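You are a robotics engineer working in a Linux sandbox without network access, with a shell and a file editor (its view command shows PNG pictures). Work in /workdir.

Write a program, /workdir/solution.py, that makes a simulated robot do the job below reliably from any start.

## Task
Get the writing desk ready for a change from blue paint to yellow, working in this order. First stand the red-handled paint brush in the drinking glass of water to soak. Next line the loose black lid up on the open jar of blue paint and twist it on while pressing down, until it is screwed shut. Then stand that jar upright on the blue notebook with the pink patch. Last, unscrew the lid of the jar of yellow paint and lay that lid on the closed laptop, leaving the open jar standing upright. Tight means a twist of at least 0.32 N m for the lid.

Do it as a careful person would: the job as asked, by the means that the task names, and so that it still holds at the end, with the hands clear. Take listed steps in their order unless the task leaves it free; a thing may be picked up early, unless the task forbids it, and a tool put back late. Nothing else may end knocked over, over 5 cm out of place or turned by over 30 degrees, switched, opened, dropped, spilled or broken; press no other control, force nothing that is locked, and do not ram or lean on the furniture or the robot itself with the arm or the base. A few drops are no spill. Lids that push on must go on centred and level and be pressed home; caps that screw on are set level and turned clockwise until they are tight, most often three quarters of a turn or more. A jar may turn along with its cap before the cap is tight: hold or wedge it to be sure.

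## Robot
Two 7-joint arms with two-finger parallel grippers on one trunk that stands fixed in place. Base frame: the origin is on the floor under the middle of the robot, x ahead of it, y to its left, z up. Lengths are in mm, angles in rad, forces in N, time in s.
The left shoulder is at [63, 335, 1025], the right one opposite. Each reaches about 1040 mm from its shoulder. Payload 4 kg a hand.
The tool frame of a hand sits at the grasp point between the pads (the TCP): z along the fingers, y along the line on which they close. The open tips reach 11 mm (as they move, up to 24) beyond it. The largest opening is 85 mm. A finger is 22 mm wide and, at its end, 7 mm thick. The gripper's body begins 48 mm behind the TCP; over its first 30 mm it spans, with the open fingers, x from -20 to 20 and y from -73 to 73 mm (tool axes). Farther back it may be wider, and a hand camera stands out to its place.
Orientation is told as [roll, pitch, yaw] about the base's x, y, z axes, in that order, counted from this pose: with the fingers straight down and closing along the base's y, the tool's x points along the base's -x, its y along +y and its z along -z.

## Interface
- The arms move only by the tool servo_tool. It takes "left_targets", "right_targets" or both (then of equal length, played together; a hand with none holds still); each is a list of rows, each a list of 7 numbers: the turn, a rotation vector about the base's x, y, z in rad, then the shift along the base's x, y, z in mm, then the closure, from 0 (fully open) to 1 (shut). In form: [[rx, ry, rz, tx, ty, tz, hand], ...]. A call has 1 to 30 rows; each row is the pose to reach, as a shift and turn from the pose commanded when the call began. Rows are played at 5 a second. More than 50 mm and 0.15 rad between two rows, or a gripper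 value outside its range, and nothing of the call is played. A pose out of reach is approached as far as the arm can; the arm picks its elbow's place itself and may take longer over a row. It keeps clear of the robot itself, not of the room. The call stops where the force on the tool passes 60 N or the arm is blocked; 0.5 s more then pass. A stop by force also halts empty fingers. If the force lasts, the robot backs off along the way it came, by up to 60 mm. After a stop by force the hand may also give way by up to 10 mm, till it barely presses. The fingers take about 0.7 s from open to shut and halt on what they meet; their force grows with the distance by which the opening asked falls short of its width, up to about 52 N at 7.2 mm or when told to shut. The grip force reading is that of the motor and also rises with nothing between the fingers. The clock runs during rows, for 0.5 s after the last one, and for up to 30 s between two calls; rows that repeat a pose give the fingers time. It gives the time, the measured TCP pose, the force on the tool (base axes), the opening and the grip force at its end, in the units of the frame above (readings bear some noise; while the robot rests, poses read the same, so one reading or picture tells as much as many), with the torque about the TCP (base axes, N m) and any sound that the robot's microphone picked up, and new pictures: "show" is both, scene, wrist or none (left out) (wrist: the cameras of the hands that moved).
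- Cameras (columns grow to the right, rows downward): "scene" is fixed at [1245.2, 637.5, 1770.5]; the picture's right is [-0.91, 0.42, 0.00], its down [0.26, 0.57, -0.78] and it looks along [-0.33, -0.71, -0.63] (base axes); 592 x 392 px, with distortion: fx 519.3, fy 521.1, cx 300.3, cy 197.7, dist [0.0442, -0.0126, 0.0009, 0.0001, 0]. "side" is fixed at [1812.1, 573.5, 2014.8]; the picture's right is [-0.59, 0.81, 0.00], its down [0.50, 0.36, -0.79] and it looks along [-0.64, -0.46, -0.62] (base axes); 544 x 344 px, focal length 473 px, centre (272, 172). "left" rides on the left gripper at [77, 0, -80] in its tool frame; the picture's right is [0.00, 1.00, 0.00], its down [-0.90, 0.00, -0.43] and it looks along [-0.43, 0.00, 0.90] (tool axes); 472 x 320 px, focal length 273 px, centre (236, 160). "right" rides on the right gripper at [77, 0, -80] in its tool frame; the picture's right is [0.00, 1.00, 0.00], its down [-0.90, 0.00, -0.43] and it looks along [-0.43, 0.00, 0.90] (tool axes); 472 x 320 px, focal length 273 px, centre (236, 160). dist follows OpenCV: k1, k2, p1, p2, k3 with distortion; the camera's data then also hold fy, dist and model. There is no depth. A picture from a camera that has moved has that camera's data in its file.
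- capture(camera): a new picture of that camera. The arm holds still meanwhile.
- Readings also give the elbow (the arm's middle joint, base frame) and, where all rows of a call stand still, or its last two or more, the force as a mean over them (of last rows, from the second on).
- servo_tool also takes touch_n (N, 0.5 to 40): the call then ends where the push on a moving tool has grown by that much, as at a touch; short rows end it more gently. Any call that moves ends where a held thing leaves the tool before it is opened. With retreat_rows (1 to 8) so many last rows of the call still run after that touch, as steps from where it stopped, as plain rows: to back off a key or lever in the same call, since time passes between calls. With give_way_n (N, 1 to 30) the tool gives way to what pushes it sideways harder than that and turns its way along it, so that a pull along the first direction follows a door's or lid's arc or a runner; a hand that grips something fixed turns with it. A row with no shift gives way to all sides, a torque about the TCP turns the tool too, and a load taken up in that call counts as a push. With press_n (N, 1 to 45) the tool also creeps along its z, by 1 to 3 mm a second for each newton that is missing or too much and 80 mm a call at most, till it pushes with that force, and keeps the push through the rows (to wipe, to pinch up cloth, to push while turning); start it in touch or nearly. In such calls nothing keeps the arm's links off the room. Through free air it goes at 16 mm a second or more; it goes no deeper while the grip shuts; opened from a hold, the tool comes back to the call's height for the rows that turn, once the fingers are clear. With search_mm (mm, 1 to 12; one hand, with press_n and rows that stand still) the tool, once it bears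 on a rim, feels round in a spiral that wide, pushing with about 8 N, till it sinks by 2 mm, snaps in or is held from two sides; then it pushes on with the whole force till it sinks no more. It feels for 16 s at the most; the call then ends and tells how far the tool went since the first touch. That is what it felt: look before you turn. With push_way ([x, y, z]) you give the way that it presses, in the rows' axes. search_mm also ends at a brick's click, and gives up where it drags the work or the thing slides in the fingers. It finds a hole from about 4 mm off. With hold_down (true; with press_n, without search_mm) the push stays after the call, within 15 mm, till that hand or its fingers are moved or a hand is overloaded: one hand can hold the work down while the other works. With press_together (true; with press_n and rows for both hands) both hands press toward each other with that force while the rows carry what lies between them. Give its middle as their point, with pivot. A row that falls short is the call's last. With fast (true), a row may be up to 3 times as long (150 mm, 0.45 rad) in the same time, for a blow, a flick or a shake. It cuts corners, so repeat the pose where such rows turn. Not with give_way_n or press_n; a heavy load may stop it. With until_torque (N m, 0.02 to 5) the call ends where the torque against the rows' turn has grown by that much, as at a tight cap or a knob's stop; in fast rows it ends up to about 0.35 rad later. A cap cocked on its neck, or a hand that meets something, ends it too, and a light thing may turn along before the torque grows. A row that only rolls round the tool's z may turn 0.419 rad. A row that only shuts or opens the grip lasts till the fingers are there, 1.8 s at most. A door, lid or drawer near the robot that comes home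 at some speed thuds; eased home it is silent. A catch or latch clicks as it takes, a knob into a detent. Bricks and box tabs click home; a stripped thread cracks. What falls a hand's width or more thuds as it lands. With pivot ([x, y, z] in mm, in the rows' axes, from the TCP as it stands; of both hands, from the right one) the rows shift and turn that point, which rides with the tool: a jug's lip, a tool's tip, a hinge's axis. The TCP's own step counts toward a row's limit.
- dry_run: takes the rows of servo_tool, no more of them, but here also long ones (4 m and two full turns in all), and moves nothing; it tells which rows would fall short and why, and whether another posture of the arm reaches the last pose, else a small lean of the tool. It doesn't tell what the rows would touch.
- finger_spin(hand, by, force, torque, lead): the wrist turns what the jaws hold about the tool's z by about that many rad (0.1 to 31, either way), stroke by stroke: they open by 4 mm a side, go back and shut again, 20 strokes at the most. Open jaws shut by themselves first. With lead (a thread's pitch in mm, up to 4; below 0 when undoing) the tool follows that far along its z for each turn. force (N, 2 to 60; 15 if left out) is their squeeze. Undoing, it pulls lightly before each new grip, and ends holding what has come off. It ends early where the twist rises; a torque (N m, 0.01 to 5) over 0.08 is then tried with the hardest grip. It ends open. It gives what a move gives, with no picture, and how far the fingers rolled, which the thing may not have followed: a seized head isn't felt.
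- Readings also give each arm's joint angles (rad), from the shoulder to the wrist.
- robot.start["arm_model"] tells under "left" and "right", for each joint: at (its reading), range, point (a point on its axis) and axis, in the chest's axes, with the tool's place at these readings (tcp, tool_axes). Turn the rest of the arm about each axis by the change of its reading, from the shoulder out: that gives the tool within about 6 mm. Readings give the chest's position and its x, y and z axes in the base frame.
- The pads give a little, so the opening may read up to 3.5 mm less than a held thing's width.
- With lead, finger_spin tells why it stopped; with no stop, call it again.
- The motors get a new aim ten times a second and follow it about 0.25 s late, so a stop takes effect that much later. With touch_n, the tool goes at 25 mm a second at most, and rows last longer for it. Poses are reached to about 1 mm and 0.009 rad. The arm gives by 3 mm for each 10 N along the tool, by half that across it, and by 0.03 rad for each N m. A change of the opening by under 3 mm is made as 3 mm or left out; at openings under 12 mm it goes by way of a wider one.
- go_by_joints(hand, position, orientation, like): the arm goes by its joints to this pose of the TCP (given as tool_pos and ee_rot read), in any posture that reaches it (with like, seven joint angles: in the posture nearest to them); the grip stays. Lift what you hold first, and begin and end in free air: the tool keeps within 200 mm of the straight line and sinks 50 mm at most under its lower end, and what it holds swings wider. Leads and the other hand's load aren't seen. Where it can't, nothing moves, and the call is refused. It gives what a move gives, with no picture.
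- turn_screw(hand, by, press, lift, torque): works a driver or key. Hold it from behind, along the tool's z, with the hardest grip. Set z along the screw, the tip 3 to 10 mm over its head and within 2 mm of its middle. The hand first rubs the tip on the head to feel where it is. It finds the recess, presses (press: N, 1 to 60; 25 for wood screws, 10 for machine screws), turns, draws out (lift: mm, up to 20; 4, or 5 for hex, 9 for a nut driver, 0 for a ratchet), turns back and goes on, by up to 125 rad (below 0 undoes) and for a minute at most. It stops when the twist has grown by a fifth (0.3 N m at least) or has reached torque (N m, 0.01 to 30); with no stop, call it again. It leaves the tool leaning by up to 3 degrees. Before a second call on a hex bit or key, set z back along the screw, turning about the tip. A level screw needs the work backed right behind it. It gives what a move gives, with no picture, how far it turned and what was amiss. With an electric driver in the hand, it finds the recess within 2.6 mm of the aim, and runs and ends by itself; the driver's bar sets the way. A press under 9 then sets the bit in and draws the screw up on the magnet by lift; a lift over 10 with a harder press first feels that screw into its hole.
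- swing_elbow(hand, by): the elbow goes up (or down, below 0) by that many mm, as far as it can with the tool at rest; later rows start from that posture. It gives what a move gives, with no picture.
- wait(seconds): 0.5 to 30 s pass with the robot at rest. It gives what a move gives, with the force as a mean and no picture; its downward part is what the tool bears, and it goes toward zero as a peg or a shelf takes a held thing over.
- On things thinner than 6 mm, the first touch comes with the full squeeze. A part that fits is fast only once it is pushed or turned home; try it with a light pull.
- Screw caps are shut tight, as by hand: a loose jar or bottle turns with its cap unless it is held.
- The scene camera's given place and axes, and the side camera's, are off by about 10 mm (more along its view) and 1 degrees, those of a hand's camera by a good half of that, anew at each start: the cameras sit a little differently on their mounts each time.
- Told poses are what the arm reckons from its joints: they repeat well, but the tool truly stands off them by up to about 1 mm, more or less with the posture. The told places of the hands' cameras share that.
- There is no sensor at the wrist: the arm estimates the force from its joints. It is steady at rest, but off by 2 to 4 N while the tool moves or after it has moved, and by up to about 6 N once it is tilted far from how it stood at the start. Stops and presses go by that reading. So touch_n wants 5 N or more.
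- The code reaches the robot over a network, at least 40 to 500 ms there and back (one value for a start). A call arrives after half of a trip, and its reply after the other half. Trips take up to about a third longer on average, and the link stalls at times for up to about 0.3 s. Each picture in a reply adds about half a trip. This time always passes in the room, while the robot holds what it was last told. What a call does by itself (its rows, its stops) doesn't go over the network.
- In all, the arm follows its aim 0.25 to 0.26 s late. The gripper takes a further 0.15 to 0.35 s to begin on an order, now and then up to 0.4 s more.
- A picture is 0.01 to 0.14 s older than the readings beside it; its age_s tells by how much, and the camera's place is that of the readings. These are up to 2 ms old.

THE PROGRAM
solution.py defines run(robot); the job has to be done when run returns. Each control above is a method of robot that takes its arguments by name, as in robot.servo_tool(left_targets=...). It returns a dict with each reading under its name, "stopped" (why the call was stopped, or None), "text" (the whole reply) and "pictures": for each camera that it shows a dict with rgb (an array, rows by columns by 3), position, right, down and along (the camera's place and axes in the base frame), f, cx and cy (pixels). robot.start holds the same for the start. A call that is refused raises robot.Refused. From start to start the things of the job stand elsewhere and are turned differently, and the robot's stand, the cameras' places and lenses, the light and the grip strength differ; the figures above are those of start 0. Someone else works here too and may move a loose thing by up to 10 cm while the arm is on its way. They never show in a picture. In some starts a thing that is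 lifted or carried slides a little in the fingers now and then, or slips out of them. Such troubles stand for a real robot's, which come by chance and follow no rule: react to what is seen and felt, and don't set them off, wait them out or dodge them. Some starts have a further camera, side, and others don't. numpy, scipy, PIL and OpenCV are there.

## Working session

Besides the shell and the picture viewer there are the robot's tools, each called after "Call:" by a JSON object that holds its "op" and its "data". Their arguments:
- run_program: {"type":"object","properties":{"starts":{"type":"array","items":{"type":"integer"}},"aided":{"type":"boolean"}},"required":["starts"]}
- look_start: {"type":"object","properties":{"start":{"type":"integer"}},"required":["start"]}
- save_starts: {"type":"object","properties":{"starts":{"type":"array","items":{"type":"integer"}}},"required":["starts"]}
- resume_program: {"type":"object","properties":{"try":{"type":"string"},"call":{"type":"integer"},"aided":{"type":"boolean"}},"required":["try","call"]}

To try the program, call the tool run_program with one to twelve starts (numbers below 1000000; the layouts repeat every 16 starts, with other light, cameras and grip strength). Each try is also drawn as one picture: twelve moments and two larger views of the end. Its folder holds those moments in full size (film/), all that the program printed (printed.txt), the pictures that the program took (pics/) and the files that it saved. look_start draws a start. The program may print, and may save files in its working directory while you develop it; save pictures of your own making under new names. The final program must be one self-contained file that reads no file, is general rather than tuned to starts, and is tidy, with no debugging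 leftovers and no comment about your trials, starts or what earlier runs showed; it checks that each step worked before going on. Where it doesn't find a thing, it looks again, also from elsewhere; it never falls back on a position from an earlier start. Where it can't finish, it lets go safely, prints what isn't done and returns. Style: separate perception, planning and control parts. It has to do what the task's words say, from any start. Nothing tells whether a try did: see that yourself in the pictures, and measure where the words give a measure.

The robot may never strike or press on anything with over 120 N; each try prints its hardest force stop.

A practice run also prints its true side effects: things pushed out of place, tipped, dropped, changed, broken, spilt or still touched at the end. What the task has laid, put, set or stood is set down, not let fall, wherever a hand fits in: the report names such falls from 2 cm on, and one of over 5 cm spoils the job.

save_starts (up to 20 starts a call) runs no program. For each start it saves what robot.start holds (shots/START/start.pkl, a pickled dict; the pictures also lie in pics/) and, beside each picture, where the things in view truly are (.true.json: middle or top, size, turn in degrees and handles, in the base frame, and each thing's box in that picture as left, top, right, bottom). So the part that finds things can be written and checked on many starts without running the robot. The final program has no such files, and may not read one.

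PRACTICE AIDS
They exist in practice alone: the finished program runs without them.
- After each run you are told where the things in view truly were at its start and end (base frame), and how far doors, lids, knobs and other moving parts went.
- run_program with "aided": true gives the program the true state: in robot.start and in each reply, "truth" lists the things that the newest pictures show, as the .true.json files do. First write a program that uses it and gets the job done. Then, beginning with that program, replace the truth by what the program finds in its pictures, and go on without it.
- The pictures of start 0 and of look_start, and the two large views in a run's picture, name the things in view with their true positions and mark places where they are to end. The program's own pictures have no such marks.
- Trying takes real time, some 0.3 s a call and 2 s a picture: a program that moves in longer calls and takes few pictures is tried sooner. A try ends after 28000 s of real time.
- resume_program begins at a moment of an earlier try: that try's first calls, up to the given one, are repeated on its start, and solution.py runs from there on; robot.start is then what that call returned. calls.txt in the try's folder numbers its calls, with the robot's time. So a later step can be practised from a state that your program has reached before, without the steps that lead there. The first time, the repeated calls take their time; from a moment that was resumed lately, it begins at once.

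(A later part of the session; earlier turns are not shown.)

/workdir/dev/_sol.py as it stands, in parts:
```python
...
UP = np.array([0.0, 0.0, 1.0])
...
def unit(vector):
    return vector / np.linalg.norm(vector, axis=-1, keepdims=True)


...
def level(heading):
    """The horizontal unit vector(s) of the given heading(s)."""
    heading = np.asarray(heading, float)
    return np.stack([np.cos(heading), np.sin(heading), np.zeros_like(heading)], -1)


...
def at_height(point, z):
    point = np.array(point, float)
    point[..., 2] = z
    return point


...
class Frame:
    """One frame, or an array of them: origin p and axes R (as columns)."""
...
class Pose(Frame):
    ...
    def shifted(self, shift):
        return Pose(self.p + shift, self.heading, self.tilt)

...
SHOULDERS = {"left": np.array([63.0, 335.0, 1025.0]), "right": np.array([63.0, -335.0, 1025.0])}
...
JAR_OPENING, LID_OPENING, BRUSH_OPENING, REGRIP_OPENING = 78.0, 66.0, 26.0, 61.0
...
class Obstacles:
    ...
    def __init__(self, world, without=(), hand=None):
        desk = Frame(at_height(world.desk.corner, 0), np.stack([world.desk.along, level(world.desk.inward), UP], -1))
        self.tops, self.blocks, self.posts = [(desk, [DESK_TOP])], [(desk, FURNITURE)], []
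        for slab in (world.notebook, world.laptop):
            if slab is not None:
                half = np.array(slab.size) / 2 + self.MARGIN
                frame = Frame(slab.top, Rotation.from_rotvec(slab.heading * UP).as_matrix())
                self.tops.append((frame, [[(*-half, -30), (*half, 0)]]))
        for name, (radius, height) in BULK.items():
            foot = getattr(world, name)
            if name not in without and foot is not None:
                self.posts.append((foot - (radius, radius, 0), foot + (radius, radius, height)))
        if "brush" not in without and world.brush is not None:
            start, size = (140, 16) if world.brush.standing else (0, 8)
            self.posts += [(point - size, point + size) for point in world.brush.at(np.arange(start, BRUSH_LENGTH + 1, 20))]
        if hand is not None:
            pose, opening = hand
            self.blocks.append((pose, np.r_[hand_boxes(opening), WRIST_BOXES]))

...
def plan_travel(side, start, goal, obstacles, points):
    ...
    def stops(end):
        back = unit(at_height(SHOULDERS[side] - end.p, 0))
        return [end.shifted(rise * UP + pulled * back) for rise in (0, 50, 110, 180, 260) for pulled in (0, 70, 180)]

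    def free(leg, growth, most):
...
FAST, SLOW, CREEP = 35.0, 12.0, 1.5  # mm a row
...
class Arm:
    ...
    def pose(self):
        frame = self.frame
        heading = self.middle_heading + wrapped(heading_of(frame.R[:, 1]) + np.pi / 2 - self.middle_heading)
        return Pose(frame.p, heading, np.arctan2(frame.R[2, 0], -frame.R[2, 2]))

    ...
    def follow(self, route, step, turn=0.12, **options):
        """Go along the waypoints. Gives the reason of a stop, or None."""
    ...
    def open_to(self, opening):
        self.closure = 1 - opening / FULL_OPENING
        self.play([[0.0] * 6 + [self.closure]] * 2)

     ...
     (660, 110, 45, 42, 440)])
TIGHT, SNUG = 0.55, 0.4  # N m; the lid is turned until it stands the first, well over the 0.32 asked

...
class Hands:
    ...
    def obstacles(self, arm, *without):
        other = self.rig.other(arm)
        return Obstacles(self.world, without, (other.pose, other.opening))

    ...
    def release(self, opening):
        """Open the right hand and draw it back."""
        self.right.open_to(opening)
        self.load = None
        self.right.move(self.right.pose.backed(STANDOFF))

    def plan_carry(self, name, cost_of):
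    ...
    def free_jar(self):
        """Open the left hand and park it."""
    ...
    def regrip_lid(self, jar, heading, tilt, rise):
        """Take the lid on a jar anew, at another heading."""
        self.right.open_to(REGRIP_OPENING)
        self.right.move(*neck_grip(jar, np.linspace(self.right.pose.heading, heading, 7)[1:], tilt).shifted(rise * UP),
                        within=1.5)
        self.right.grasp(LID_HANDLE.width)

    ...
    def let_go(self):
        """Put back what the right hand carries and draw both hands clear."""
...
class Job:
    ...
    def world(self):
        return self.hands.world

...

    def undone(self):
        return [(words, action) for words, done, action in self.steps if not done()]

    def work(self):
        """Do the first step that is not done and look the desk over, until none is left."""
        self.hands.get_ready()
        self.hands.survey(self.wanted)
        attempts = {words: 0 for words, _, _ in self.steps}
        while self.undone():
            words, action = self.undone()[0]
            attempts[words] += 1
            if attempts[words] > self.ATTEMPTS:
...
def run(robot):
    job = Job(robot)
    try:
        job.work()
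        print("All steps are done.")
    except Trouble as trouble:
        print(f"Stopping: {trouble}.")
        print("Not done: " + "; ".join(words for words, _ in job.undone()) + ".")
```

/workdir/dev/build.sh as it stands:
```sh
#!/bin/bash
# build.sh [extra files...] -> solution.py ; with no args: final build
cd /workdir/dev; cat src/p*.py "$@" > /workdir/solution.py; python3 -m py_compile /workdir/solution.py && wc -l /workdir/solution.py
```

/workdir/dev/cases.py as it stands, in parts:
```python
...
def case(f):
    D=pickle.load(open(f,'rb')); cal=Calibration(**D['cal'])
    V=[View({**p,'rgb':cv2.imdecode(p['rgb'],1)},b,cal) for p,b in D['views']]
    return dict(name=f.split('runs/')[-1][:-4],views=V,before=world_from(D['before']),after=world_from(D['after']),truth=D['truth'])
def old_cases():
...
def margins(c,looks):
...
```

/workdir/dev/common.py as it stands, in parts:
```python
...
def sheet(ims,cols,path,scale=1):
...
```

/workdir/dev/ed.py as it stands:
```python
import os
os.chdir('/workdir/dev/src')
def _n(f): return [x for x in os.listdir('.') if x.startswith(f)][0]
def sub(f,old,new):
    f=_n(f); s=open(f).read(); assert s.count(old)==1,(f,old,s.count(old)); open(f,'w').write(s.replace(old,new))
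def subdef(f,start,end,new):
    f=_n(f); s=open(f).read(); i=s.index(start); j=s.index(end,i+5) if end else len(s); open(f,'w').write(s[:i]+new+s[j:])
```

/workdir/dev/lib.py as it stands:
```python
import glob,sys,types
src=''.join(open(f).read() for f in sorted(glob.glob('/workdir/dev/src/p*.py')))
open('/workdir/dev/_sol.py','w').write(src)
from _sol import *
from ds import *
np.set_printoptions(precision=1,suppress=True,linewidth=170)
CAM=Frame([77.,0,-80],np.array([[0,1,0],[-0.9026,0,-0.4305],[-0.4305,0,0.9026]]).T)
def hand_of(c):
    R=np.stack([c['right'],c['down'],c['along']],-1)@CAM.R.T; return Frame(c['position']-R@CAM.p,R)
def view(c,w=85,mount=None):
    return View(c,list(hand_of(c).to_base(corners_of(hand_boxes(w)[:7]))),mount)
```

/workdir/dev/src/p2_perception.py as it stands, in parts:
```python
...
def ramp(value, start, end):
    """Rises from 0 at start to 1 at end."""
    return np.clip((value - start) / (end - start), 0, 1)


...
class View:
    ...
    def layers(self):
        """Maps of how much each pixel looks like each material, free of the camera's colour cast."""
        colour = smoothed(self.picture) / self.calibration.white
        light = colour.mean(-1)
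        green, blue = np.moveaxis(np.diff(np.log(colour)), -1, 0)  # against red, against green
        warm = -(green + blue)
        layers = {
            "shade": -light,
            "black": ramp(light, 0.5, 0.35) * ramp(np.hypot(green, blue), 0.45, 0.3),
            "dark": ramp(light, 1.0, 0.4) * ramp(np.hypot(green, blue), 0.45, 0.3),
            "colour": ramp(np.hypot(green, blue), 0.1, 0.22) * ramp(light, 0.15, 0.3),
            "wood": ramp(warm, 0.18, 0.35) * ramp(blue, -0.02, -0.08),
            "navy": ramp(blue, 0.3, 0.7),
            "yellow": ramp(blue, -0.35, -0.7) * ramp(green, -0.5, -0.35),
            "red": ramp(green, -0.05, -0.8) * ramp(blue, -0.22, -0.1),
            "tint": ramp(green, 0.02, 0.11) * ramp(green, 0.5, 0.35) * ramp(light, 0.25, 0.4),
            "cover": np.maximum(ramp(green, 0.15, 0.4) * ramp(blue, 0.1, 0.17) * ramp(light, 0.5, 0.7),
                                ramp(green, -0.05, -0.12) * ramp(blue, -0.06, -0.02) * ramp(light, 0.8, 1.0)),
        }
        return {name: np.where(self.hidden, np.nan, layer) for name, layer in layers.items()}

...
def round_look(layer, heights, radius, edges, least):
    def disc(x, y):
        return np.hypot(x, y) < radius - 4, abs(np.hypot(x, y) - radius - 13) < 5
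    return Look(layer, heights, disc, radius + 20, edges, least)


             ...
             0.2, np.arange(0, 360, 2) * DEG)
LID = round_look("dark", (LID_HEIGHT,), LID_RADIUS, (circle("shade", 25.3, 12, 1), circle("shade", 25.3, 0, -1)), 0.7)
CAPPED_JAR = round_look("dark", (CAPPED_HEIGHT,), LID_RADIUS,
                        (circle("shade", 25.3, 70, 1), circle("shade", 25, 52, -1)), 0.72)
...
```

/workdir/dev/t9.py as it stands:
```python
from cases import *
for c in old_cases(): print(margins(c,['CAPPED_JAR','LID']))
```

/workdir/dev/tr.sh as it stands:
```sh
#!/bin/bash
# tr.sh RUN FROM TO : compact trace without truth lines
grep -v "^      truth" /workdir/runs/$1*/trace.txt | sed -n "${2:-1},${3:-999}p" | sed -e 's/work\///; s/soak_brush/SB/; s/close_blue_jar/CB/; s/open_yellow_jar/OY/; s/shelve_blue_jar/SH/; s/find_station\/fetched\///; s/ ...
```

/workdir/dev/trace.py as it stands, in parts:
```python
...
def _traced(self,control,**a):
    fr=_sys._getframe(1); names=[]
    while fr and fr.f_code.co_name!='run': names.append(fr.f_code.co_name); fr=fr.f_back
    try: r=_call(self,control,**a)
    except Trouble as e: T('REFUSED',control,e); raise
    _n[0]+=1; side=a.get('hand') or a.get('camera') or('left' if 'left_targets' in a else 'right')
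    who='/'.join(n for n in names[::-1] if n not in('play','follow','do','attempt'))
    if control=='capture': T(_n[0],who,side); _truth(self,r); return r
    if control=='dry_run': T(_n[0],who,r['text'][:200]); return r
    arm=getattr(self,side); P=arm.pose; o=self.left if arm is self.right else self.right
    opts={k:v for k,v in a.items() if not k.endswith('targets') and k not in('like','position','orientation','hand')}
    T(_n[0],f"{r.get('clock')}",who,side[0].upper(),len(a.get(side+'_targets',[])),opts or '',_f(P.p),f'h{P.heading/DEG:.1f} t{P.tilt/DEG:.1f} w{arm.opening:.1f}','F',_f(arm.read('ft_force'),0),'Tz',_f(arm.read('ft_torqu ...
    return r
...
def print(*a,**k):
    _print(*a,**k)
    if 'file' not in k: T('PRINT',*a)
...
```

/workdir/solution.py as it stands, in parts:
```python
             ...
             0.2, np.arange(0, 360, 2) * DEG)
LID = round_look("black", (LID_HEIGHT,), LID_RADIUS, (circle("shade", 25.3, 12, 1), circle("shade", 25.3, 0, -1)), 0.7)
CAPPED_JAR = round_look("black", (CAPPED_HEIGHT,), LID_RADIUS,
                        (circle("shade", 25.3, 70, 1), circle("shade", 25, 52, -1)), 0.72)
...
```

```bash
cd /workdir/dev; python3 - <<'E'
from ed import *
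sub('p2','\n            "dark": ramp(light, 1.0, 0.4) * ramp(np.hypot(green, blue), 0.45, 0.3),','')
sub('p2','LID = round_look("dark"','LID = round_look("black"'); sub('p2','JAR = round_look("dark"','JAR = round_look("black"')
sub('p2','"black": ramp(light, 0.5, 0.35) *','"black": ramp(light / glare, 0.55, 0.35) *')
sub('p2','''        warm = -(green + blue)
''','''        warm = -(green + blue)
        glare = np.maximum(1, cv2.dilate(cv2.medianBlur(light, 5), np.ones((51, 51))) / 1.45) ** 2
''')
E
python3 t9.py; cat > t8.py <<'E'
from cases import *
ims=[]
for c in old_cases():
    if c['name'] in('sheen','150','221'):
        for v in c['views'][:4]: ims.append(np.uint8(np.nan_to_num(v.layers['black'],nan=.3)*255))
sheet(ims,4,'/workdir/view/a.png',0.75)
E
python3 t8.py
```

```text
9 CAPP 0.96 x0.60@893,395 LID 0.96 x0.55@269,374
112 CAPP 0.96 x0.55@272,398 LID 0.95 x0.61@265,365
131 CAPP 0.97 x0.54@806,131 LID 0.96 x0.53@694,106
150 CAPP 0.91 x0.52@815,218 LID 0.97 x0.51@866,239
167 CAPP 0.97 x0.53@698,320 LID 0.95 x0.54@707,191
186 CAPP 0.96 x0.54@833,172 LID 0.96 x0.53@731,137
204 CAPP 0.97 x0.54@841,272 LID 0.96 x0.51@890,137
221 CAPP 0.94 x0.55@749,287 LID 0.96 x0.51@611,73
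239 CAPP 0.95 x0.57@893,398 LID 0.97 x0.53@733,233
sheen CAPP 0.81/0.98 x0.61@887,398 LID  x0.54@707,191
```

View /workdir/view/a.png

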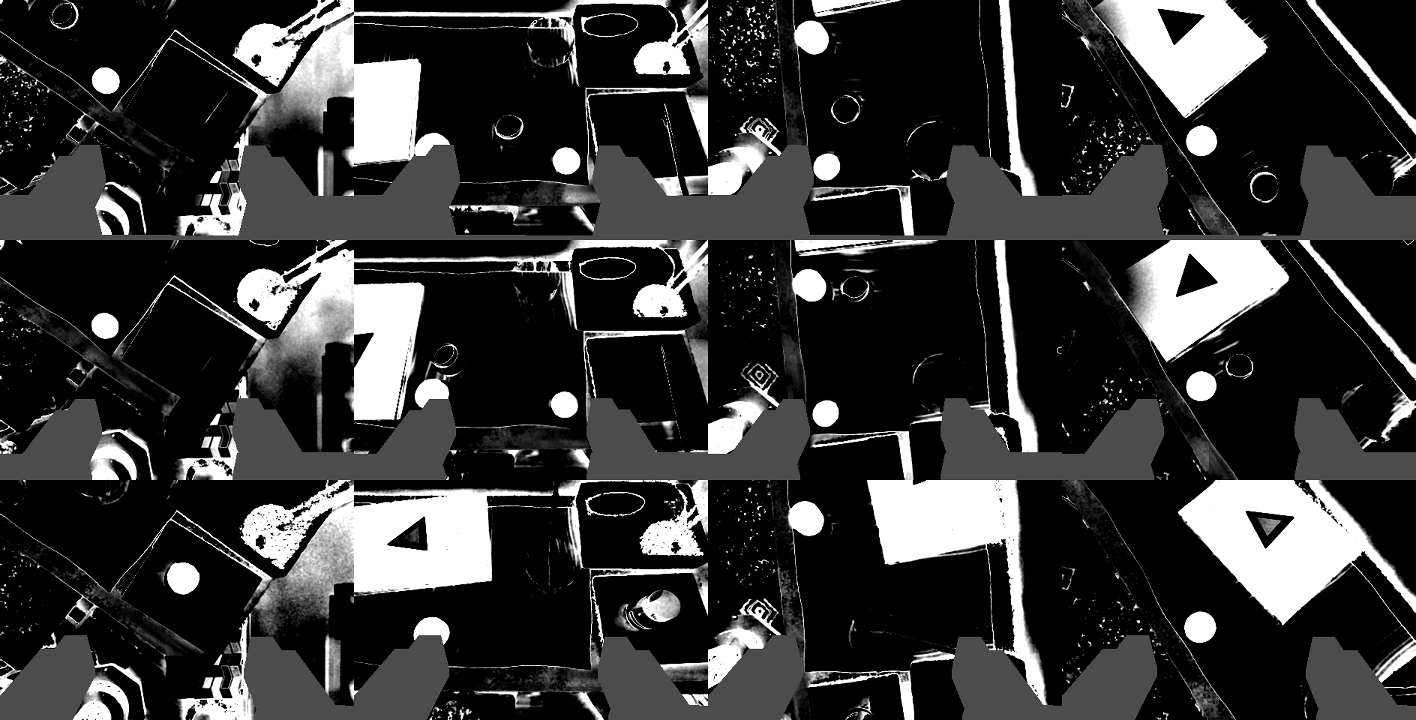

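```bash
cd /workdir/dev; python3 - <<'E'
from ed import *
sub('p3','''        back = unit(at_height(SHOULDERS[side] - end.p, 0))
        return [end.shifted(rise * UP + pulled * back) for rise in (0, 50, 110, 180, 260) for pulled in (0, 70, 180)]
''','''        home, front = unit(at_height(SHOULDERS[side] - end.p, 0)), -level(obstacles.desk.inward)
        return [end.shifted(rise * UP + pulled) for rise in (0, 50, 110, 180, 260)
                for pulled in (0, 70 * home, 180 * home, 70 * front, 160 * front)]
''')
sub('p3','''        desk = Frame(at_height''','''        self.desk = world.desk
        desk = Frame(at_height''')
sub('p5','TIGHT, SNUG = 0.55, 0.4','TIGHT, SNUG = 0.7, 0.45')
sub('p5','''        self.right.open_to(REGRIP_OPENING)
''','''        self.right.open_to(REGRIP_OPENING)
        self.right.follow([self.right.pose.shifted(5 * UP)], SLOW)
''')
sub('p6','''    def undone(self):
        return [(words, action) for words, done, action in self.steps if not done()]
''','''    def undone(self):
        return [(words, action) for words, done, action in self.steps if not done()]

    def give_up(self, trouble):
        print(f"Stopping: {trouble}.")
        try:
            self.hands.let_go()
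        except Trouble as further:
            print(f"The hands are not clear: {further}.")
        print("Not done: " + "; ".join(words for words, _ in self.undone()) + ".")
''')
sub('p6','''        print(f"Stopping: {trouble}.")
        print("Not done: " + "; ".join(words for words, _ in job.undone()) + ".")
''','''        job.give_up(trouble)
''')
sub('p5','''        self.load = None
        self.free_jar()''','''        self.load = None
        if self.world.desk:
            self.free_jar()''')
E
sed -i "s/w{arm.opening:.1f}'/w{arm.opening:.1f}'+(f' g{float(arm.read(\"gripper_force\")):.0f}' if 'grasp' in names else '')/" trace.py; ./build.sh trace.py
```

```text
1600 /workdir/solution.py
```

Call:
{"op": "run_program", "data": {"starts": [7,15,0], "aided": true}}

```text
start 7: the program ran to its end; ended at 466 s after 227 calls; force stops 0; side effects: none; picture: runs/016_start7/film.png
truly, at the start (base frame, mm): paint brush middle [469.0, -532.0, 776.0], turned -135.0 degrees; water glass top [717.0, -436.0, 770.0], turned -21.0 degrees; paint jar middle [653.0, -311.0, 795.0], turned -152.0 degrees; notebook middle [541.0, -541.0, 766.0], turned 138.0 degrees; paint jar middle [785.0, -234.0, 795.0], turned 135.0 degrees; laptop middle [996.0, -317.0, 766.0], turned 53.0 degrees; desk lamp arm middle [621.0, -737.0, 1034.0], turned to -0.3 degrees (shut -10.0, open 80.0); desk lamp head middle [683.0, -682.0, 1223.0], turned to 0.0 degrees (shut -50.0, open 10.0); desk lamp switch middle [598.0, -670.0, 795.0], turned to -0.0 degrees (shut 0.0, open 50.0); potted snake plant middle [375.0, -847.0, 895.0], turned 135.0 degrees; charm drawing middle [568.0, -878.0, 1009.0], turned 171.0 degrees; charm drawing middle [567.0, -878.0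, 1145.0], turned 171.0 degrees; desk lamp middle [617.0, -695.0, 789.0], turned 135.0 degrees; lid middle [615.0, -389.0, 769.0], turned 135.0 degrees; lid middle [786.0, -234.0, 826.0], turned 135.0 degrees; drinking glass middle [717.0, -435.0, 823.0], turned -21.0 degrees
truly, at the end (base frame, mm): paint brush middle [738.0, -456.0, 878.0], turned -133.0 degrees; water glass top [717.0, -436.0, 770.0], turned -21.0 degrees; paint jar middle [556.0, -528.0, 806.0], turned -108.0 degrees; notebook middle [541.0, -541.0, 766.0], turned 138.0 degrees; paint jar middle [785.0, -234.0, 795.0], turned 135.0 degrees; laptop middle [996.0, -317.0, 766.0], turned 53.0 degrees; lid middle [786.0, -234.0, 826.0], turned 135.0 degrees; pin box middle [1004.0, -467.0, 1168.0], turned -135.0 degrees; sticker pack middle [1082.0, -389.0, 1178.0], turned -135.0 degrees; woven desk mat middle [934.0, -276.0, 761.0], its own corners [[1313.0, -157.0, 761.0], [1058.0, 103.0, 761.0], [558.0, -386.0, 761.0], [812.0, -645.0, 761.0]], 100% lying open; laptop lid middle [998.0, -319.0, 775.0], turned to -0.0 degrees (shut 0.0, open 105.0); drinking glass middle [717.0, -435.0, 823.0], turned -21.0 degrees; bead box middle [1075.0, -396.0, 1294.0], turned -135.0 degrees; postcard pack middle [993.0, -477.0, 1297.0], turned -135.0 degrees; greeting note middle [1089.0, -466.0, 960.0], turned -135.0 degrees; binder clip jaw middle [875.0, -590.0, 1139.0], turned to -0.0 degrees (shut 0.0, open 30.0)
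truly, parts that move: desk lamp arm turns from -10 (shut) to 80 (open) degrees: -0.3 at the start, -0.3 to -0.3 on the way, -0.3 at the end; desk lamp head turns from -50 (shut) to 10 (open) degrees: 0 at the start, 0 to 0.2 on the way, 0.2 at the end; desk lamp switch turns from 0 (shut) to 50 (open) degrees: -0 at the start, -0 to -0 on the way, -0 at the end; binder clip jaw turns from 0 (shut) to 30 (open) degrees: -0 at the start, -0 to -0 on the way, -0 at the end; binder clip jaw turns from 0 (shut) to 30 (open) degrees: -0 at the start, -0 to -0 on the way, -0 at the end; binder clip jaw turns from 0 (shut) to 30 (open) degrees: -0 at the start, -0 to -0 on the way, -0 at the end; laptop lid turns from 0 (shut) to 105 (open) degrees: -0 at the start, -0 to -0 on the way, -0 at the end; writing desk drawer slides from 0 (shut) to 270 (open) mm: 0 at the start, 0 to 0 on the way, 0 at the end
While trying to lay the yellow jar's lid on the laptop: there is no free way for the left hand.
While trying to lay the yellow jar's lid on the laptop: there is no free way for the left hand.
While trying to lay the yellow jar's lid on the laptop: there is no free way for the left hand.
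While trying to lay the yellow jar's lid on the laptop: there is no free way for the left hand.
While trying to lay the yellow jar's lid on the laptop: there is no free way for the left hand.
Stopping: 5 attempts to lay the yellow jar's lid on the laptop have failed.
Not done: lay the yellow jar's lid on the laptop.

start 15: the program ran to its end; ended at 356 s after 168 calls; force stops 0; side effects: none; picture: runs/016_start15/film.png
truly, at the start (base frame, mm): paint brush middle [504.0, -497.0, 776.0], turned -135.0 degrees; water glass top [830.0, -445.0, 770.0], turned -127.0 degrees; paint jar middle [752.0, -317.0, 795.0], turned -34.0 degrees; notebook middle [576.0, -506.0, 766.0], turned 138.0 degrees; paint jar middle [821.0, -198.0, 795.0], turned 135.0 degrees; laptop middle [1061.0, -293.0, 766.0], turned -135.0 degrees; desk lamp arm middle [657.0, -702.0, 1034.0], turned to -0.3 degrees (shut -10.0, open 80.0); desk lamp switch middle [633.0, -634.0, 795.0], turned to -0.0 degrees (shut 0.0, open 50.0); potted snake plant middle [410.0, -812.0, 895.0], turned 135.0 degrees; desk lamp middle [653.0, -660.0, 789.0], turned 135.0 degrees; charm drawing middle [603.0, -843.0, 1009.0], turned 171.0 degrees; stone middle [340.0, -778.0, 807.0], turned 171.0 degrees; desk lamp head middle [719.0, -646.0, 1223.0], turned to 0.0 degrees (shut -50.0, open 10.0); charm drawing middle [602.0, -843.0, 1145.0], turned 171.0 degrees; lid middle [651.0, -353.0, 769.0], turned 135.0 degrees; desk tray middle [721.0, -644.0, 783.0], turned 135.0 degrees
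truly, at the end (base frame, mm): paint brush middle [856.0, -460.0, 878.0], turned -126.0 degrees; water glass top [830.0, -445.0, 770.0], turned -127.0 degrees; paint jar middle [584.0, -481.0, 806.0], turned -3.0 degrees; notebook middle [576.0, -506.0, 766.0], turned 138.0 degrees; paint jar middle [821.0, -198.0, 795.0], turned 135.0 degrees; laptop middle [1061.0, -293.0, 766.0], turned -135.0 degrees; lid middle [821.0, -199.0, 826.0], turned 135.0 degrees; pin box middle [1039.0, -431.0, 1168.0], turned -135.0 degrees; sticker pack middle [1117.0, -354.0, 1178.0], turned -135.0 degrees; woven desk mat middle [969.0, -241.0, 761.0], its own corners [[1349.0, -122.0, 761.0], [1094.0, 138.0, 761.0], [593.0, -351.0, 761.0], [848.0, -610.0, 761.0]], 100% lying open; drinking glass middle [830.0, -445.0, 823.0], turned -127.0 degrees; binder clip jaw middle [910.0, -555.0, 1139.0], turned to -0.0 degrees (shut 0.0, open 30.0); binder clip middle [913.0, -558.0, 1135.0], turned 135.0 degrees; brush pen middle [962.0, -543.0, 995.0], turned -135.0 degrees; laptop lid middle [1059.0, -291.0, 775.0], turned to -0.0 degrees (shut 0.0, open 105.0); greeting note middle [1124.0, -431.0, 960.0], turned -135.0 degrees
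truly, parts that move: desk lamp arm turns from -10 (shut) to 80 (open) degrees: -0.3 at the start, -0.3 to -0.3 on the way, -0.3 at the end; desk lamp switch turns from 0 (shut) to 50 (open) degrees: -0 at the start, -0 to -0 on the way, -0 at the end; desk lamp head turns from -50 (shut) to 10 (open) degrees: 0 at the start, 0 to 0.2 on the way, 0.2 at the end; binder clip jaw turns from 0 (shut) to 30 (open) degrees: -0 at the start, -0 to -0 on the way, -0 at the end; binder clip jaw turns from 0 (shut) to 30 (open) degrees: -0 at the start, -0 to -0 on the way, -0 at the end; binder clip jaw turns from 0 (shut) to 30 (open) degrees: -0 at the start, -0 to -0 on the way, -0 at the end; binder clip jaw turns from 0 (shut) to 30 (open) degrees: -0 at the start, -0 to -0 on the way, -0 at the end; binder clip jaw turns from 0 (shut) to 30 (open) degrees: -0 at the start, -0 to -0 on the way, -0 at the end
Stopping: there is no sign of the blue jar and the yellow jar.
Not done: lay the yellow jar's lid on the laptop.

start 0: the program ran to its end; ended at 308 s after 136 calls; force stops 0; side effects: brush was dropped, not set down; picture: runs/016_start0/film.png
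truly, at the start (base frame, mm): paint brush middle [469.0, -532.0, 776.0], turned -135.0 degrees; water glass top [742.0, -366.0, 770.0], turned 94.0 degrees; paint jar middle [815.0, -496.0, 795.0], turned -139.0 degrees; notebook middle [541.0, -541.0, 766.0], turned 138.0 degrees; paint jar middle [785.0, -234.0, 795.0], turned 135.0 degrees; laptop middle [1088.0, -288.0, 766.0], turned 46.0 degrees; desk lamp arm middle [621.0, -737.0, 1034.0], turned to -0.3 degrees (shut -10.0, open 80.0); desk lamp head middle [683.0, -682.0, 1223.0], turned to 0.0 degrees (shut -50.0, open 10.0); lid middle [616.0, -389.0, 769.0], turned 134.0 degrees; lid middle [786.0, -234.0, 826.0], turned 135.0 degrees; desk lamp switch middle [598.0, -670.0, 795.0], turned to -0.0 degrees (shut 0.0, open 50.0); potted snake plant middle [375.0, -847.0, 895.0], turned 135.0 degrees; charm drawing middle [567.0, -878.0, 1145.0], turned 171.0 degrees; desk lamp middle [617.0, -695.0, 789.0], turned 135.0 degrees; charm drawing middle [568.0, -878.0, 1009.0], turned 171.0 degrees; drinking glass middle [742.0, -366.0, 823.0], turned 94.0 degrees
truly, at the end (base frame, mm): paint brush middle [846.0, -445.0, 765.0], turned 25.0 degrees; water glass top [742.0, -366.0, 770.0], turned 94.0 degrees; paint jar middle [657.0, -338.0, 795.0], turned -109.0 degrees; notebook middle [541.0, -541.0, 766.0], turned 138.0 degrees; paint jar middle [785.0, -234.0, 795.0], turned 135.0 degrees; laptop middle [1088.0, -288.0, 766.0], turned 46.0 degrees; lid middle [786.0, -234.0, 826.0], turned 135.0 degrees; pin box middle [1004.0, -467.0, 1168.0], turned -135.0 degrees; sticker pack middle [1082.0, -389.0, 1178.0], turned -135.0 degrees; drinking glass middle [742.0, -366.0, 823.0], turned 94.0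 degrees; woven desk mat middle [934.0, -276.0, 761.0], its own corners [[1313.0, -157.0, 761.0], [1058.0, 103.0, 761.0], [558.0, -386.0, 761.0], [812.0, -645.0, 761.0]], 100% lying open; bead box middle [1075.0, -396.0, 1294.0], turned -135.0 degrees; postcard pack middle [993.0, -477.0, 1297.0], turned -135.0 degrees; greeting note middle [1089.0, -466.0, 960.0], turned -135.0 degrees; binder clip jaw middle [875.0, -590.0, 1139.0], turned to -0.0 degrees (shut 0.0, open 30.0); brush pen middle [926.0, -578.0, 995.0], turned -135.0 degrees
truly, parts that move: desk lamp arm turns from -10 (shut) to 80 (open) degrees: -0.3 at the start, -0.3 to -0.3 on the way, -0.3 at the end; desk lamp head turns from -50 (shut) to 10 (open) degrees: 0 at the start, 0 to 0 on the way, 0 at the end; desk lamp switch turns from 0 (shut) to 50 (open) degrees: -0 at the start, -0 to -0 on the way, -0 at the end; binder clip jaw turns from 0 (shut) to 30 (open) degrees: -0 at the start, -0 to -0 on the way, -0 at the end; binder clip jaw turns from 0 (shut) to 30 (open) degrees: -0 at the start, -0 to -0 on the way, -0 at the end; binder clip jaw turns from 0 (shut) to 30 (open) degrees: -0 at the start, -0 to -0 on the way, -0 at the end; binder clip jaw turns from 0 (shut) to 30 (open) degrees: -0 at the start, -0 to -0 on the way, -0 at the end; binder clip jaw turns from 0 (shut) to 30 (open) degrees: -0 at the start, -0 to -0 on the way, -0 at the end
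While trying to stand the brush in the glass: the brush does not go into the glass.
While trying to stand the brush in the glass: there is no free way for the right hand.
While trying to stand the brush in the glass: there is no free way for the right hand.
While trying to stand the brush in the glass: there is no free way for the right hand.
While trying to stand the brush in the glass: there is no free way for the right hand.
Stopping: 5 attempts to stand the brush in the glass have failed.
Not done: stand the brush in the glass; screw the lid onto the blue jar; stand the blue jar on the notebook; lay the yellow jar's lid on the laptop.
```

```bash
cd /workdir; W=200 dev/tr.sh 016_start0 1 400 | grep -v "survey/" | sed -n '15,60p'; grep "truth paint brush" runs/016_start0/trace.txt
```

```text
   > calibrate [4.6 -3.6 2.9 9.2 6.8 7.9] 0.3s
   > calibrate [4.1 7.1 -1.7 -6.9 3.4 -3.2] 0.5s
   > find_things {'yellow_jar'} glass [741.2 -367.3 761.0] blue_jar [813.2 -496.9 761.0] yellow_jar [784.3 -235.7 761.0] lid [614.6 -389.6 761.0] brush [467.2 -532.4 776.2][0.72 -0.70 0.00] nb [539.8 
   > plan_carry blue_jar jar_grip h-50 t12 lift30 to [655.6 -337.7 761.0] 26.6s
28 75.5 SB/carry/take/open_to R 2  [844.6 -253.3 1081.0] h14.8 t51.9 w78.3 F [-2 0 2] Tz [0.17] oTz [-0.14] 
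29 79.2 SB/carry/take/travel/move R 14  [801.6 -483.0 885.1] h-49.8 t11.8 w78.3 F [0 0 -0] Tz [-0.01] oTz [-0.06] 
30 SB/carry/take/look_again/look right
   > find_again blue_jar [813.9 -496.2 761.0] 0.0s
31 81.9 SB/carry/take/move R 9  [813.8 -496.0 798.8] h-50.3 t11.9 w78.3 F [1 0 -0] Tz [0.14] oTz [-0.05] 
32 82.8 SB/carry/take/move R 1  [814.4 -494.6 798.0] h-50.0 t12.1 w78.3 F [1 0 1] Tz [-0.02] oTz [-0.10] 
33 83.7 SB/carry/take/move R 1  [813.2 -497.3 797.1] h-50.0 t12.1 w78.3 F [1 -2 0] Tz [0.05] oTz [-0.08] 
34 85.8 SB/carry/take/grasp/open_to R 2  [813.2 -497.1 797.4] h-50.0 t12.1 w59.7 g51 F [2 -2 -0] Tz [0.02] oTz [-0.07] 
35 92.5 SB/carry/move R 30  [644.3 -486.5 828.3] h-55.0 t12.2 w59.7 F [2 1 -1] Tz [0.02] oTz [-0.14] 
36 98.4 SB/carry/move R 26  [655.7 -337.6 813.9] h-20.0 t11.9 w59.7 F [0 -0 -1] Tz [0.15] oTz [-0.15] 
37 101.9 SB/carry/touch_down/creep R 16 {'touch_n': 6.0} [657.0 -337.5 798.0] h-19.9 t11.9 w59.7 F [-1 -2 -2] Tz [0.10] oTz [-0.13] @ 14: TOUCH
38 103.4 SB/carry/release/open_to R 2  [656.9 -337.5 798.0] h-19.9 t11.9 w78.0 F [-1 -2 -2] Tz [0.09] oTz [-0.14] 
39 105.6 SB/carry/release/move R 8  [638.6 -331.1 886.2] h-19.9 t12.0 w78.0 F [1 1 0] Tz [0.04] oTz [-0.14] 
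   > find_things {'yellow_jar'} glass [741.3 -367.1 761.0] blue_jar [656.7 -338.0 761.0] yellow_jar [784.5 -235.8 761.0] lid [614.8 -389.6 761.0] brush [467.5 -532.0 776.2][0.72 -0.69 0.00] nb [540.2 
53 132.5 SB/take_brush/open_to R 2  [836.3 -232.0 1080.3] h14.8 t51.8 w26.1 F [-2 -1 -0] Tz [0.31] oTz [-0.20] 
54 137.0 SB/take_brush/travel/move R 18  [507.5 -571.2 886.8] h-44.1 t-0.2 w26.1 F [1 -0 0] Tz [0.00] oTz [-0.13] 
55 SB/take_brush/look right
   > find_brush_again [467.3 -531.0 776.2][0.70 -0.71 0.00] 0.1s
56 139.6 SB/take_brush/move R 8  [505.3 -568.9 809.1] h-45.1 t-0.1 w26.1 F [0 -0 -1] Tz [-0.01] oTz [-0.24] 
57 140.5 SB/take_brush/move R 1  [506.1 -570.7 809.9] h-45.6 t0.4 w26.4 F [0 1 0] Tz [0.02] oTz [-0.22] 
58 141.9 SB/take_brush/move R 4  [506.2 -570.0 797.8] h-45.6 t0.1 w26.1 F [2 -0 0] Tz [0.05] oTz [-0.26] 
59 143.8 SB/take_brush/grasp/open_to R 2  [505.8 -570.5 798.1] h-45.5 t-0.0 w8.4 g52 F [0 0 0] Tz [0.04] oTz [-0.25] 
60 145.5 SB/take_brush/move R 5  [506.4 -569.9 857.5] h-45.5 t0.0 w8.4 F [-0 0 -0] Tz [-0.15] oTz [-0.25] 
61 150.5 SB/stand_brush/travel/move R 18  [760.4 -371.7 1086.6] h-15.0 t74.9 w8.4 F [-0 1 -1] Tz [0.28] oTz [-0.10] 
62 SB/stand_brush/watch_glass/look left
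   > glass_change 0.000 0.0s
   > find_held_brush [-175.1 0.0 19.8][1.00 0.00 0.01] expected [-175.0 0.0 21.3] 0.6s
63 153.3 SB/stand_brush/move R 6  [752.5 -383.2 1087.7] h-50.1 t75.6 w8.4 F [-0 1 -0] Tz [0.21] oTz [-0.09] 
64 154.1 SB/stand_brush/move R 1  [754.6 -380.7 1087.4] h-50.0 t75.6 w8.4 F [-1 2 -0] Tz [0.31] oTz [-0.10] 
65 155.0 SB/stand_brush/move R 1  [753.4 -383.2 1087.5] h-49.9 t75.4 w8.4 F [-1 0 0] Tz [0.32] oTz [-0.10] 
66 155.8 SB/stand_brush R 29 {'touch_n': 7} [753.4 -383.1 1087.5] h-49.9 t75.4 w0.0 F [-0 2 -1] Tz [0.25] oTz [-0.12] @ 1: the held thing left the tool; the commanded pose is now the heard: thud
67 156.7 SB/stand_brush/move R 1  [753.9 -381.8 1087.5] h-50.0 t75.6 w0.0 F [0 1 -2] Tz [0.19] oTz [-0.10] 
PRINT While trying to stand the brush in the glass: the brush does not go into the glass.
   > find_things {'yellow_jar'} glass [741.3 -367.4 761.0] blue_jar [656.5 -338.1 761.0] yellow_jar [784.3 -235.7 761.0] lid [614.8 -389.8 761.0] brush [844.7 -446.3 765.2][0.41 -0.91 0.00] nb [539.8 
81 188.6 SB/take_brush/open_to R 2  [835.9 -232.3 1080.2] h14.8 t51.8 w26.1 F [-0 -2 2] Tz [0.32] oTz [-0.15] 
PRINT While trying to stand the brush in the glass: there is no free way for the right hand.
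   > find_things {'yellow_jar'} glass [741.1 -367.1 761.0] blue_jar [656.3 -338.4 761.0] yellow_jar [784.5 -235.6 761.0] lid [614.8 -389.8 761.0] brush [844.5 -446.1 765.2][0.41 -0.91 0.00] nb [539.8 
95 220.5 SB/take_brush/open_to R 2  [835.9 -232.6 1080.8] h15.1 t51.8 w26.1 F [-1 -1 0] Tz [0.23] oTz [-0.15] 
PRINT While trying to stand the brush in the glass: there is no free way for the right hand.
   > find_things {'yellow_jar'} glass [741.3 -367.4 761.0] blue_jar [656.7 -338.2 761.0] yellow_jar [784.3 -235.7 761.0] lid [615.1 -389.6 761.0] brush [844.7 -446.1 765.2][0.41 -0.91 0.00] nb [540.2 
109 253.1 SB/take_brush/open_to R 2  [836.5 -232.0 1080.4] h14.9 t52.0 w26.1 F [-2 -2 -0] Tz [0.43] oTz [-0.02] 
PRINT While trying to stand the brush in the glass: there is no free way for the right hand.
      truth paint brush [469.0, -532.0, 776.0] -135.0 90
      truth paint brush [767.0, -374.0, 1030.0] -107.0 165
      truth paint brush [846.0, -445.0, 765.0] 25.0 90
```

View /workdir/runs/016_start0/film.png

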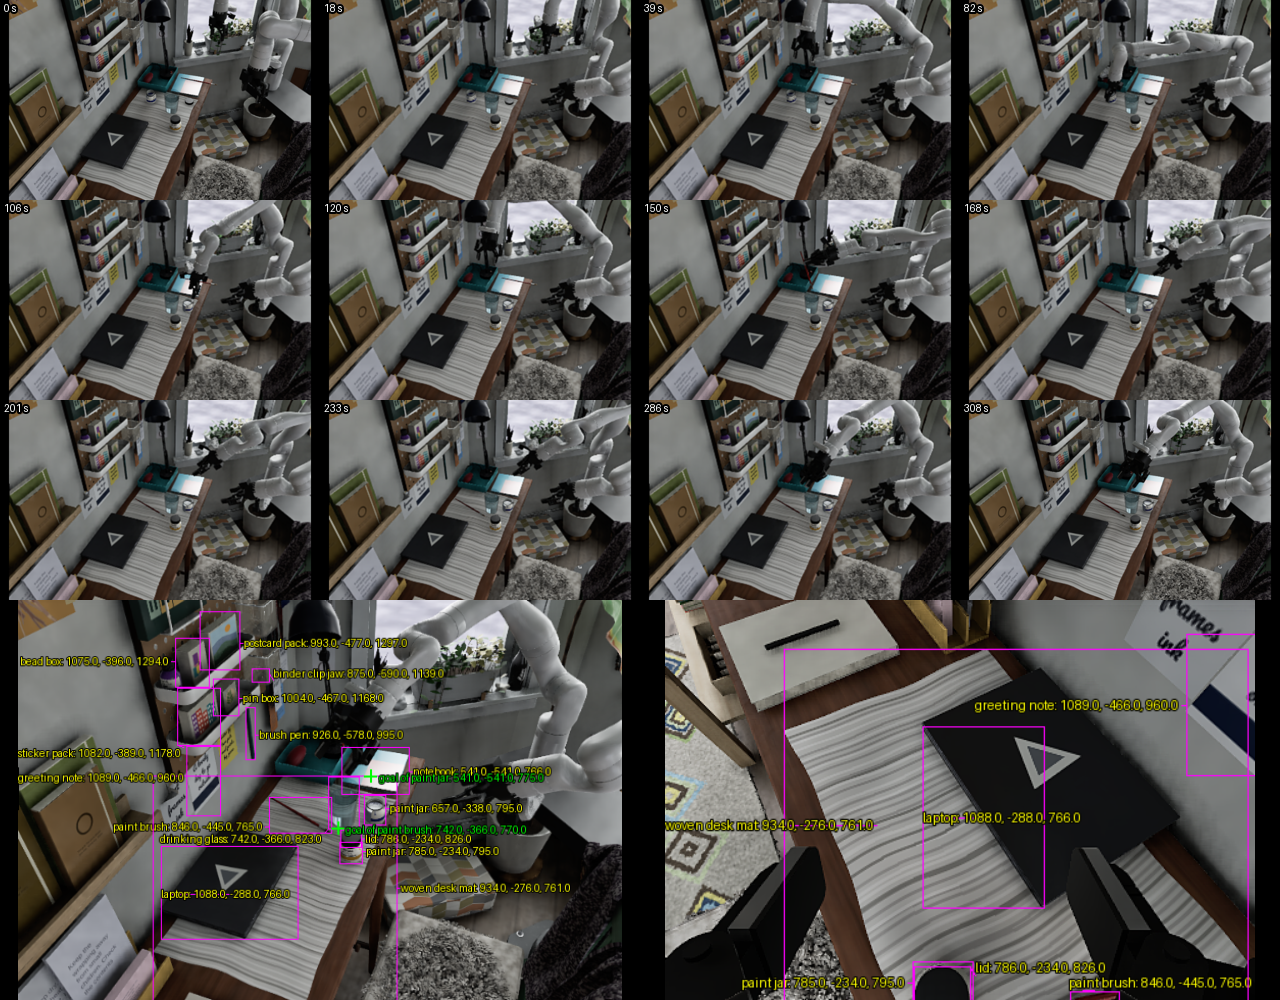

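```bash
cd /workdir; W=200 dev/tr.sh 016_start7 1 400 | grep -v "survey/" | grep -n "OY\|screw_on/twist\|seat_lid" | head -16; W=260 dev/tr.sh 016_start15 1 400 | grep "find_things\|screw_on/twist\|seat_lid" | tail -14; cd dev; cat > t9.py <<'E'
from cases import *
for f in sorted(glob.glob('/workdir/runs/016_start15/survey*.pkl'))[-3:]: print(margins(case(f),['CAPPED_JAR','LID','BLUE_JAR','GLASS']))
c=case(sorted(glob.glob('/workdir/runs/016_start15/survey*.pkl'))[-2])
sheet([v.picture['rgb'] for v in c['views'][:3]]+[np.uint8(np.nan_to_num(v.layers['black'],nan=.3)*255) for v in c['views'][:3]],3,'/workdir/view/a.png',1)
E
python3 t9.py; grep -h "commanded pose" ../runs/016_start0/calls.txt | head -2 | cut -c1-400
```

```text
58:73 141.8 CB/seat_lid/move R 1  [655.3 -311.4 862.7] h50.0 t-0.1 w50.0 F [0 -1 1] Tz [-0.11] oTz [-0.68] 
59:74 142.7 CB/seat_lid/move R 1  [654.5 -310.0 863.1] h50.0 t-0.1 w50.0 F [0 -1 0] Tz [-0.07] oTz [-0.68] 
60:75 143.6 CB/seat_lid/move R 1  [655.4 -311.3 863.0] h50.5 t-0.3 w50.0 F [-0 0 1] Tz [-0.19] oTz [-0.68] 
61:76 146.7 CB/seat_lid/touch_down/creep R 17 {'touch_n': 6.0} [655.5 -310.7 851.4] h50.5 t0.2 w50.0 F [-1 0 0] Tz [-0.22] oTz [-0.76] @ 12: TOUCH
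62:77 148.3 CB/seat_lid/touch_down/creep R 10 {'touch_n': 6.0} [655.4 -311.6 851.1] h50.5 t0.0 w50.0 F [0 -2 0] Tz [-0.27] oTz [-0.41] @ 5: TOUCH
63:78 160.2 CB/seat_lid R 2 {'press_n': 10, 'search_mm': 6} [654.5 -307.7 843.8] h50.0 t-0.3 w50.0 F [-2 -2 1] Tz [-0.22] oTz [-0.35] @ 2: it sank and bears again, or is held from two sides; the com
64:79 167.9 CB/screw_on/twist R 27 {'press_n': 10, 'push_way': [-0.0, -0.0, -1.0], 'until_torque': 0.45} [657.5 -309.5 842.3] h-69.5 t-0.1 w50.0 F [-7 1 13] Tz [0.12] oTz [-0.42] 
69:84 184.4 CB/screw_on/twist R 27 {'press_n': 10, 'push_way': [-0.0, -0.0, -1.0], 'until_torque': 0.45} [656.1 -309.2 842.0] h-69.7 t-0.1 w50.4 F [-5 2 9] Tz [-0.11] oTz [-0.58] 
74:89 196.1 CB/screw_on/twist R 27 {'press_n': 10, 'push_way': [-0.0, -0.0, -1.0], 'until_torque': 0.45} [655.4 -309.3 842.8] h26.6 t0.2 w50.8 F [-1 -1 2] Tz [-0.47] oTz [-0.28] @ 6: TORQUE
79:94 205.1 CB/screw_on/twist R 24 {'press_n': 10, 'push_way': [-0.0, -0.0, -1.0], 'until_torque': 0.7} [654.7 -311.0 843.4] h43.4 t-0.1 w50.4 F [-1 1 1] Tz [-0.24] oTz [-0.13] @ 7: TORQUE
101:138 297.1 OY/hold_jar/open_to R 2  [838.0 -231.8 1079.8] h14.8 t51.8 w66.2 F [-0 -1 2] Tz [0.00] oTz [-0.31] 
102:139 300.1 OY/hold_jar/travel/move R 10  [751.5 -216.1 927.4] h-27.4 t24.4 w66.2 F [0 -1 1] Tz [-0.06] oTz [-0.23] 
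103:140 301.2 OY/hold_jar/open_to L 2  [598.5 -57.2 1030.2] h119.9 t-54.9 w78.8 F [3 -1 -2] Tz [-0.22] oTz [-0.07] 
108:156 332.4 OY/hold_jar/open_to R 2  [837.2 -231.2 1080.7] h14.7 t51.9 w66.2 F [-2 1 4] Tz [-0.27] oTz [-0.19] 
109:157 335.4 OY/hold_jar/travel/move R 10  [751.5 -215.7 926.1] h-27.5 t24.2 w66.2 F [1 -0 0] Tz [0.12] oTz [-0.25] 
110:158 336.5 OY/hold_jar/open_to L 2  [598.6 -57.0 1030.2] h119.9 t-54.9 w78.8 F [2 1 -2] Tz [-0.24] oTz [0.12] 
   > find_things {'yellow_jar'} glass [830.0 -443.8 761.0] blue_jar [724.0 -281.3 761.0] yellow_jar [820.3 -195.5 761.0] lid [650.8 -350.4 761.0] brush [860.1 -462.4 887.9][0.18 -0.02 0.98] nb [577.2 -503.4 772.0] lap [1061.0 -290.8 778.0] 1.6s
94 189.6 CB/seat_lid/move R 1  [724.7 -282.4 864.1] h49.6 t0.3 w50.4 F [-0 -0 -1] Tz [0.12] oTz [-0.58] 
95 190.5 CB/seat_lid/move R 1  [724.9 -282.6 862.2] h50.1 t0.3 w50.4 F [-1 -1 -0] Tz [0.10] oTz [-0.59] 
96 191.4 CB/seat_lid/move R 1  [725.0 -282.6 862.8] h49.7 t0.2 w50.4 F [-1 -1 -1] Tz [0.03] oTz [-0.59] 
97 194.1 CB/seat_lid/touch_down/creep R 17 {'touch_n': 6.0} [724.9 -282.6 852.2] h49.6 t0.0 w50.4 F [-2 0 1] Tz [-0.06] oTz [-0.29] @ 10: TOUCH
98 195.5 CB/seat_lid/touch_down/creep R 10 {'touch_n': 6.0} [724.8 -282.4 852.4] h49.6 t0.2 w50.4 F [-2 0 2] Tz [-0.17] oTz [-0.45] @ 4: TOUCH
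99 206.2 CB/seat_lid R 2 {'press_n': 10, 'search_mm': 6} [722.9 -286.5 844.0] h49.4 t0.4 w50.4 F [-1 0 2] Tz [-0.06] oTz [-0.26] @ 2: it sank and bears again, or is held from two sides; the com
100 213.1 CB/screw_on/twist R 27 {'press_n': 10, 'push_way': [-0.0, -0.0, -1.0], 'until_torque': 0.45} [723.4 -282.2 842.7] h-70.1 t0.5 w50.4 F [-1 -3 9] Tz [0.08] oTz [-0.34] 
105 229.0 CB/screw_on/twist R 27 {'press_n': 10, 'push_way': [-0.0, -0.0, -1.0], 'until_torque': 0.45} [724.9 -285.6 841.8] h-70.4 t0.3 w50.8 F [-2 -4 8] Tz [-0.08] oTz [-0.41] 
110 240.4 CB/screw_on/twist R 27 {'press_n': 10, 'push_way': [-0.0, -0.0, -1.0], 'until_torque': 0.45} [726.2 -283.5 842.9] h31.4 t-0.2 w50.4 F [-1 0 1] Tz [-0.30] oTz [0.26] @ 5: TORQUE
115 251.1 CB/screw_on/twist R 24 {'press_n': 10, 'push_way': [-0.0, -0.0, -1.0], 'until_torque': 0.7} [725.1 -283.3 843.7] h38.3 t0.0 w50.0 F [-2 0 2] Tz [0.13] oTz [-0.45] @ 10: TORQUE
   > find_things {'yellow_jar', 'blue_jar'} glass [830.0 -444.0 761.0] blue_jar [724.3 -282.2 761.0] yellow_jar [820.3 -195.5 761.0] lid None brush [860.1 -462.6 888.6][0.15 0.01 0.99] nb [576.8 -503.4 772.0] lap [1060.6 -290.8 778.0] 1.8s
   > find_things set() glass [830.0 -443.8 761.0] blue_jar None yellow_jar None lid [582.8 -479.3 772.0] brush [860.1 -462.4 887.9][0.18 -0.02 0.98] nb [576.2 -503.4 772.0] lap [1061.0 -290.5 778.0] 1.7s
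   > find_things set() glass [830.2 -443.4 761.0] blue_jar None yellow_jar None lid [585.8 -484.1 772.0] brush [856.1 -459.6 877.2][0.38 -0.24 0.89] nb [576.2 -503.4 772.0] lap [1061.0 -290.8 778.0] 2.3s
6_start15/survey04 CAPP 0.97/0.95 x0.52@895,398 LID  x0.54@263,371 BLUE  x0.02@329,86 GLAS 0.47 x0.25@302,308
6_start15/survey05 CAPP 0.50/0.96 x0.54@890,398 LID  x0.55@263,371 BLUE  x0.00@232,172 GLAS 0.47 x0.25@302,308
6_start15/survey06 CAPP 0.63/0.97 x0.52@890,398 LID  x0.53@478,236 BLUE  x0.01@182,131 GLAS 0.47 x0.19@302,308
```

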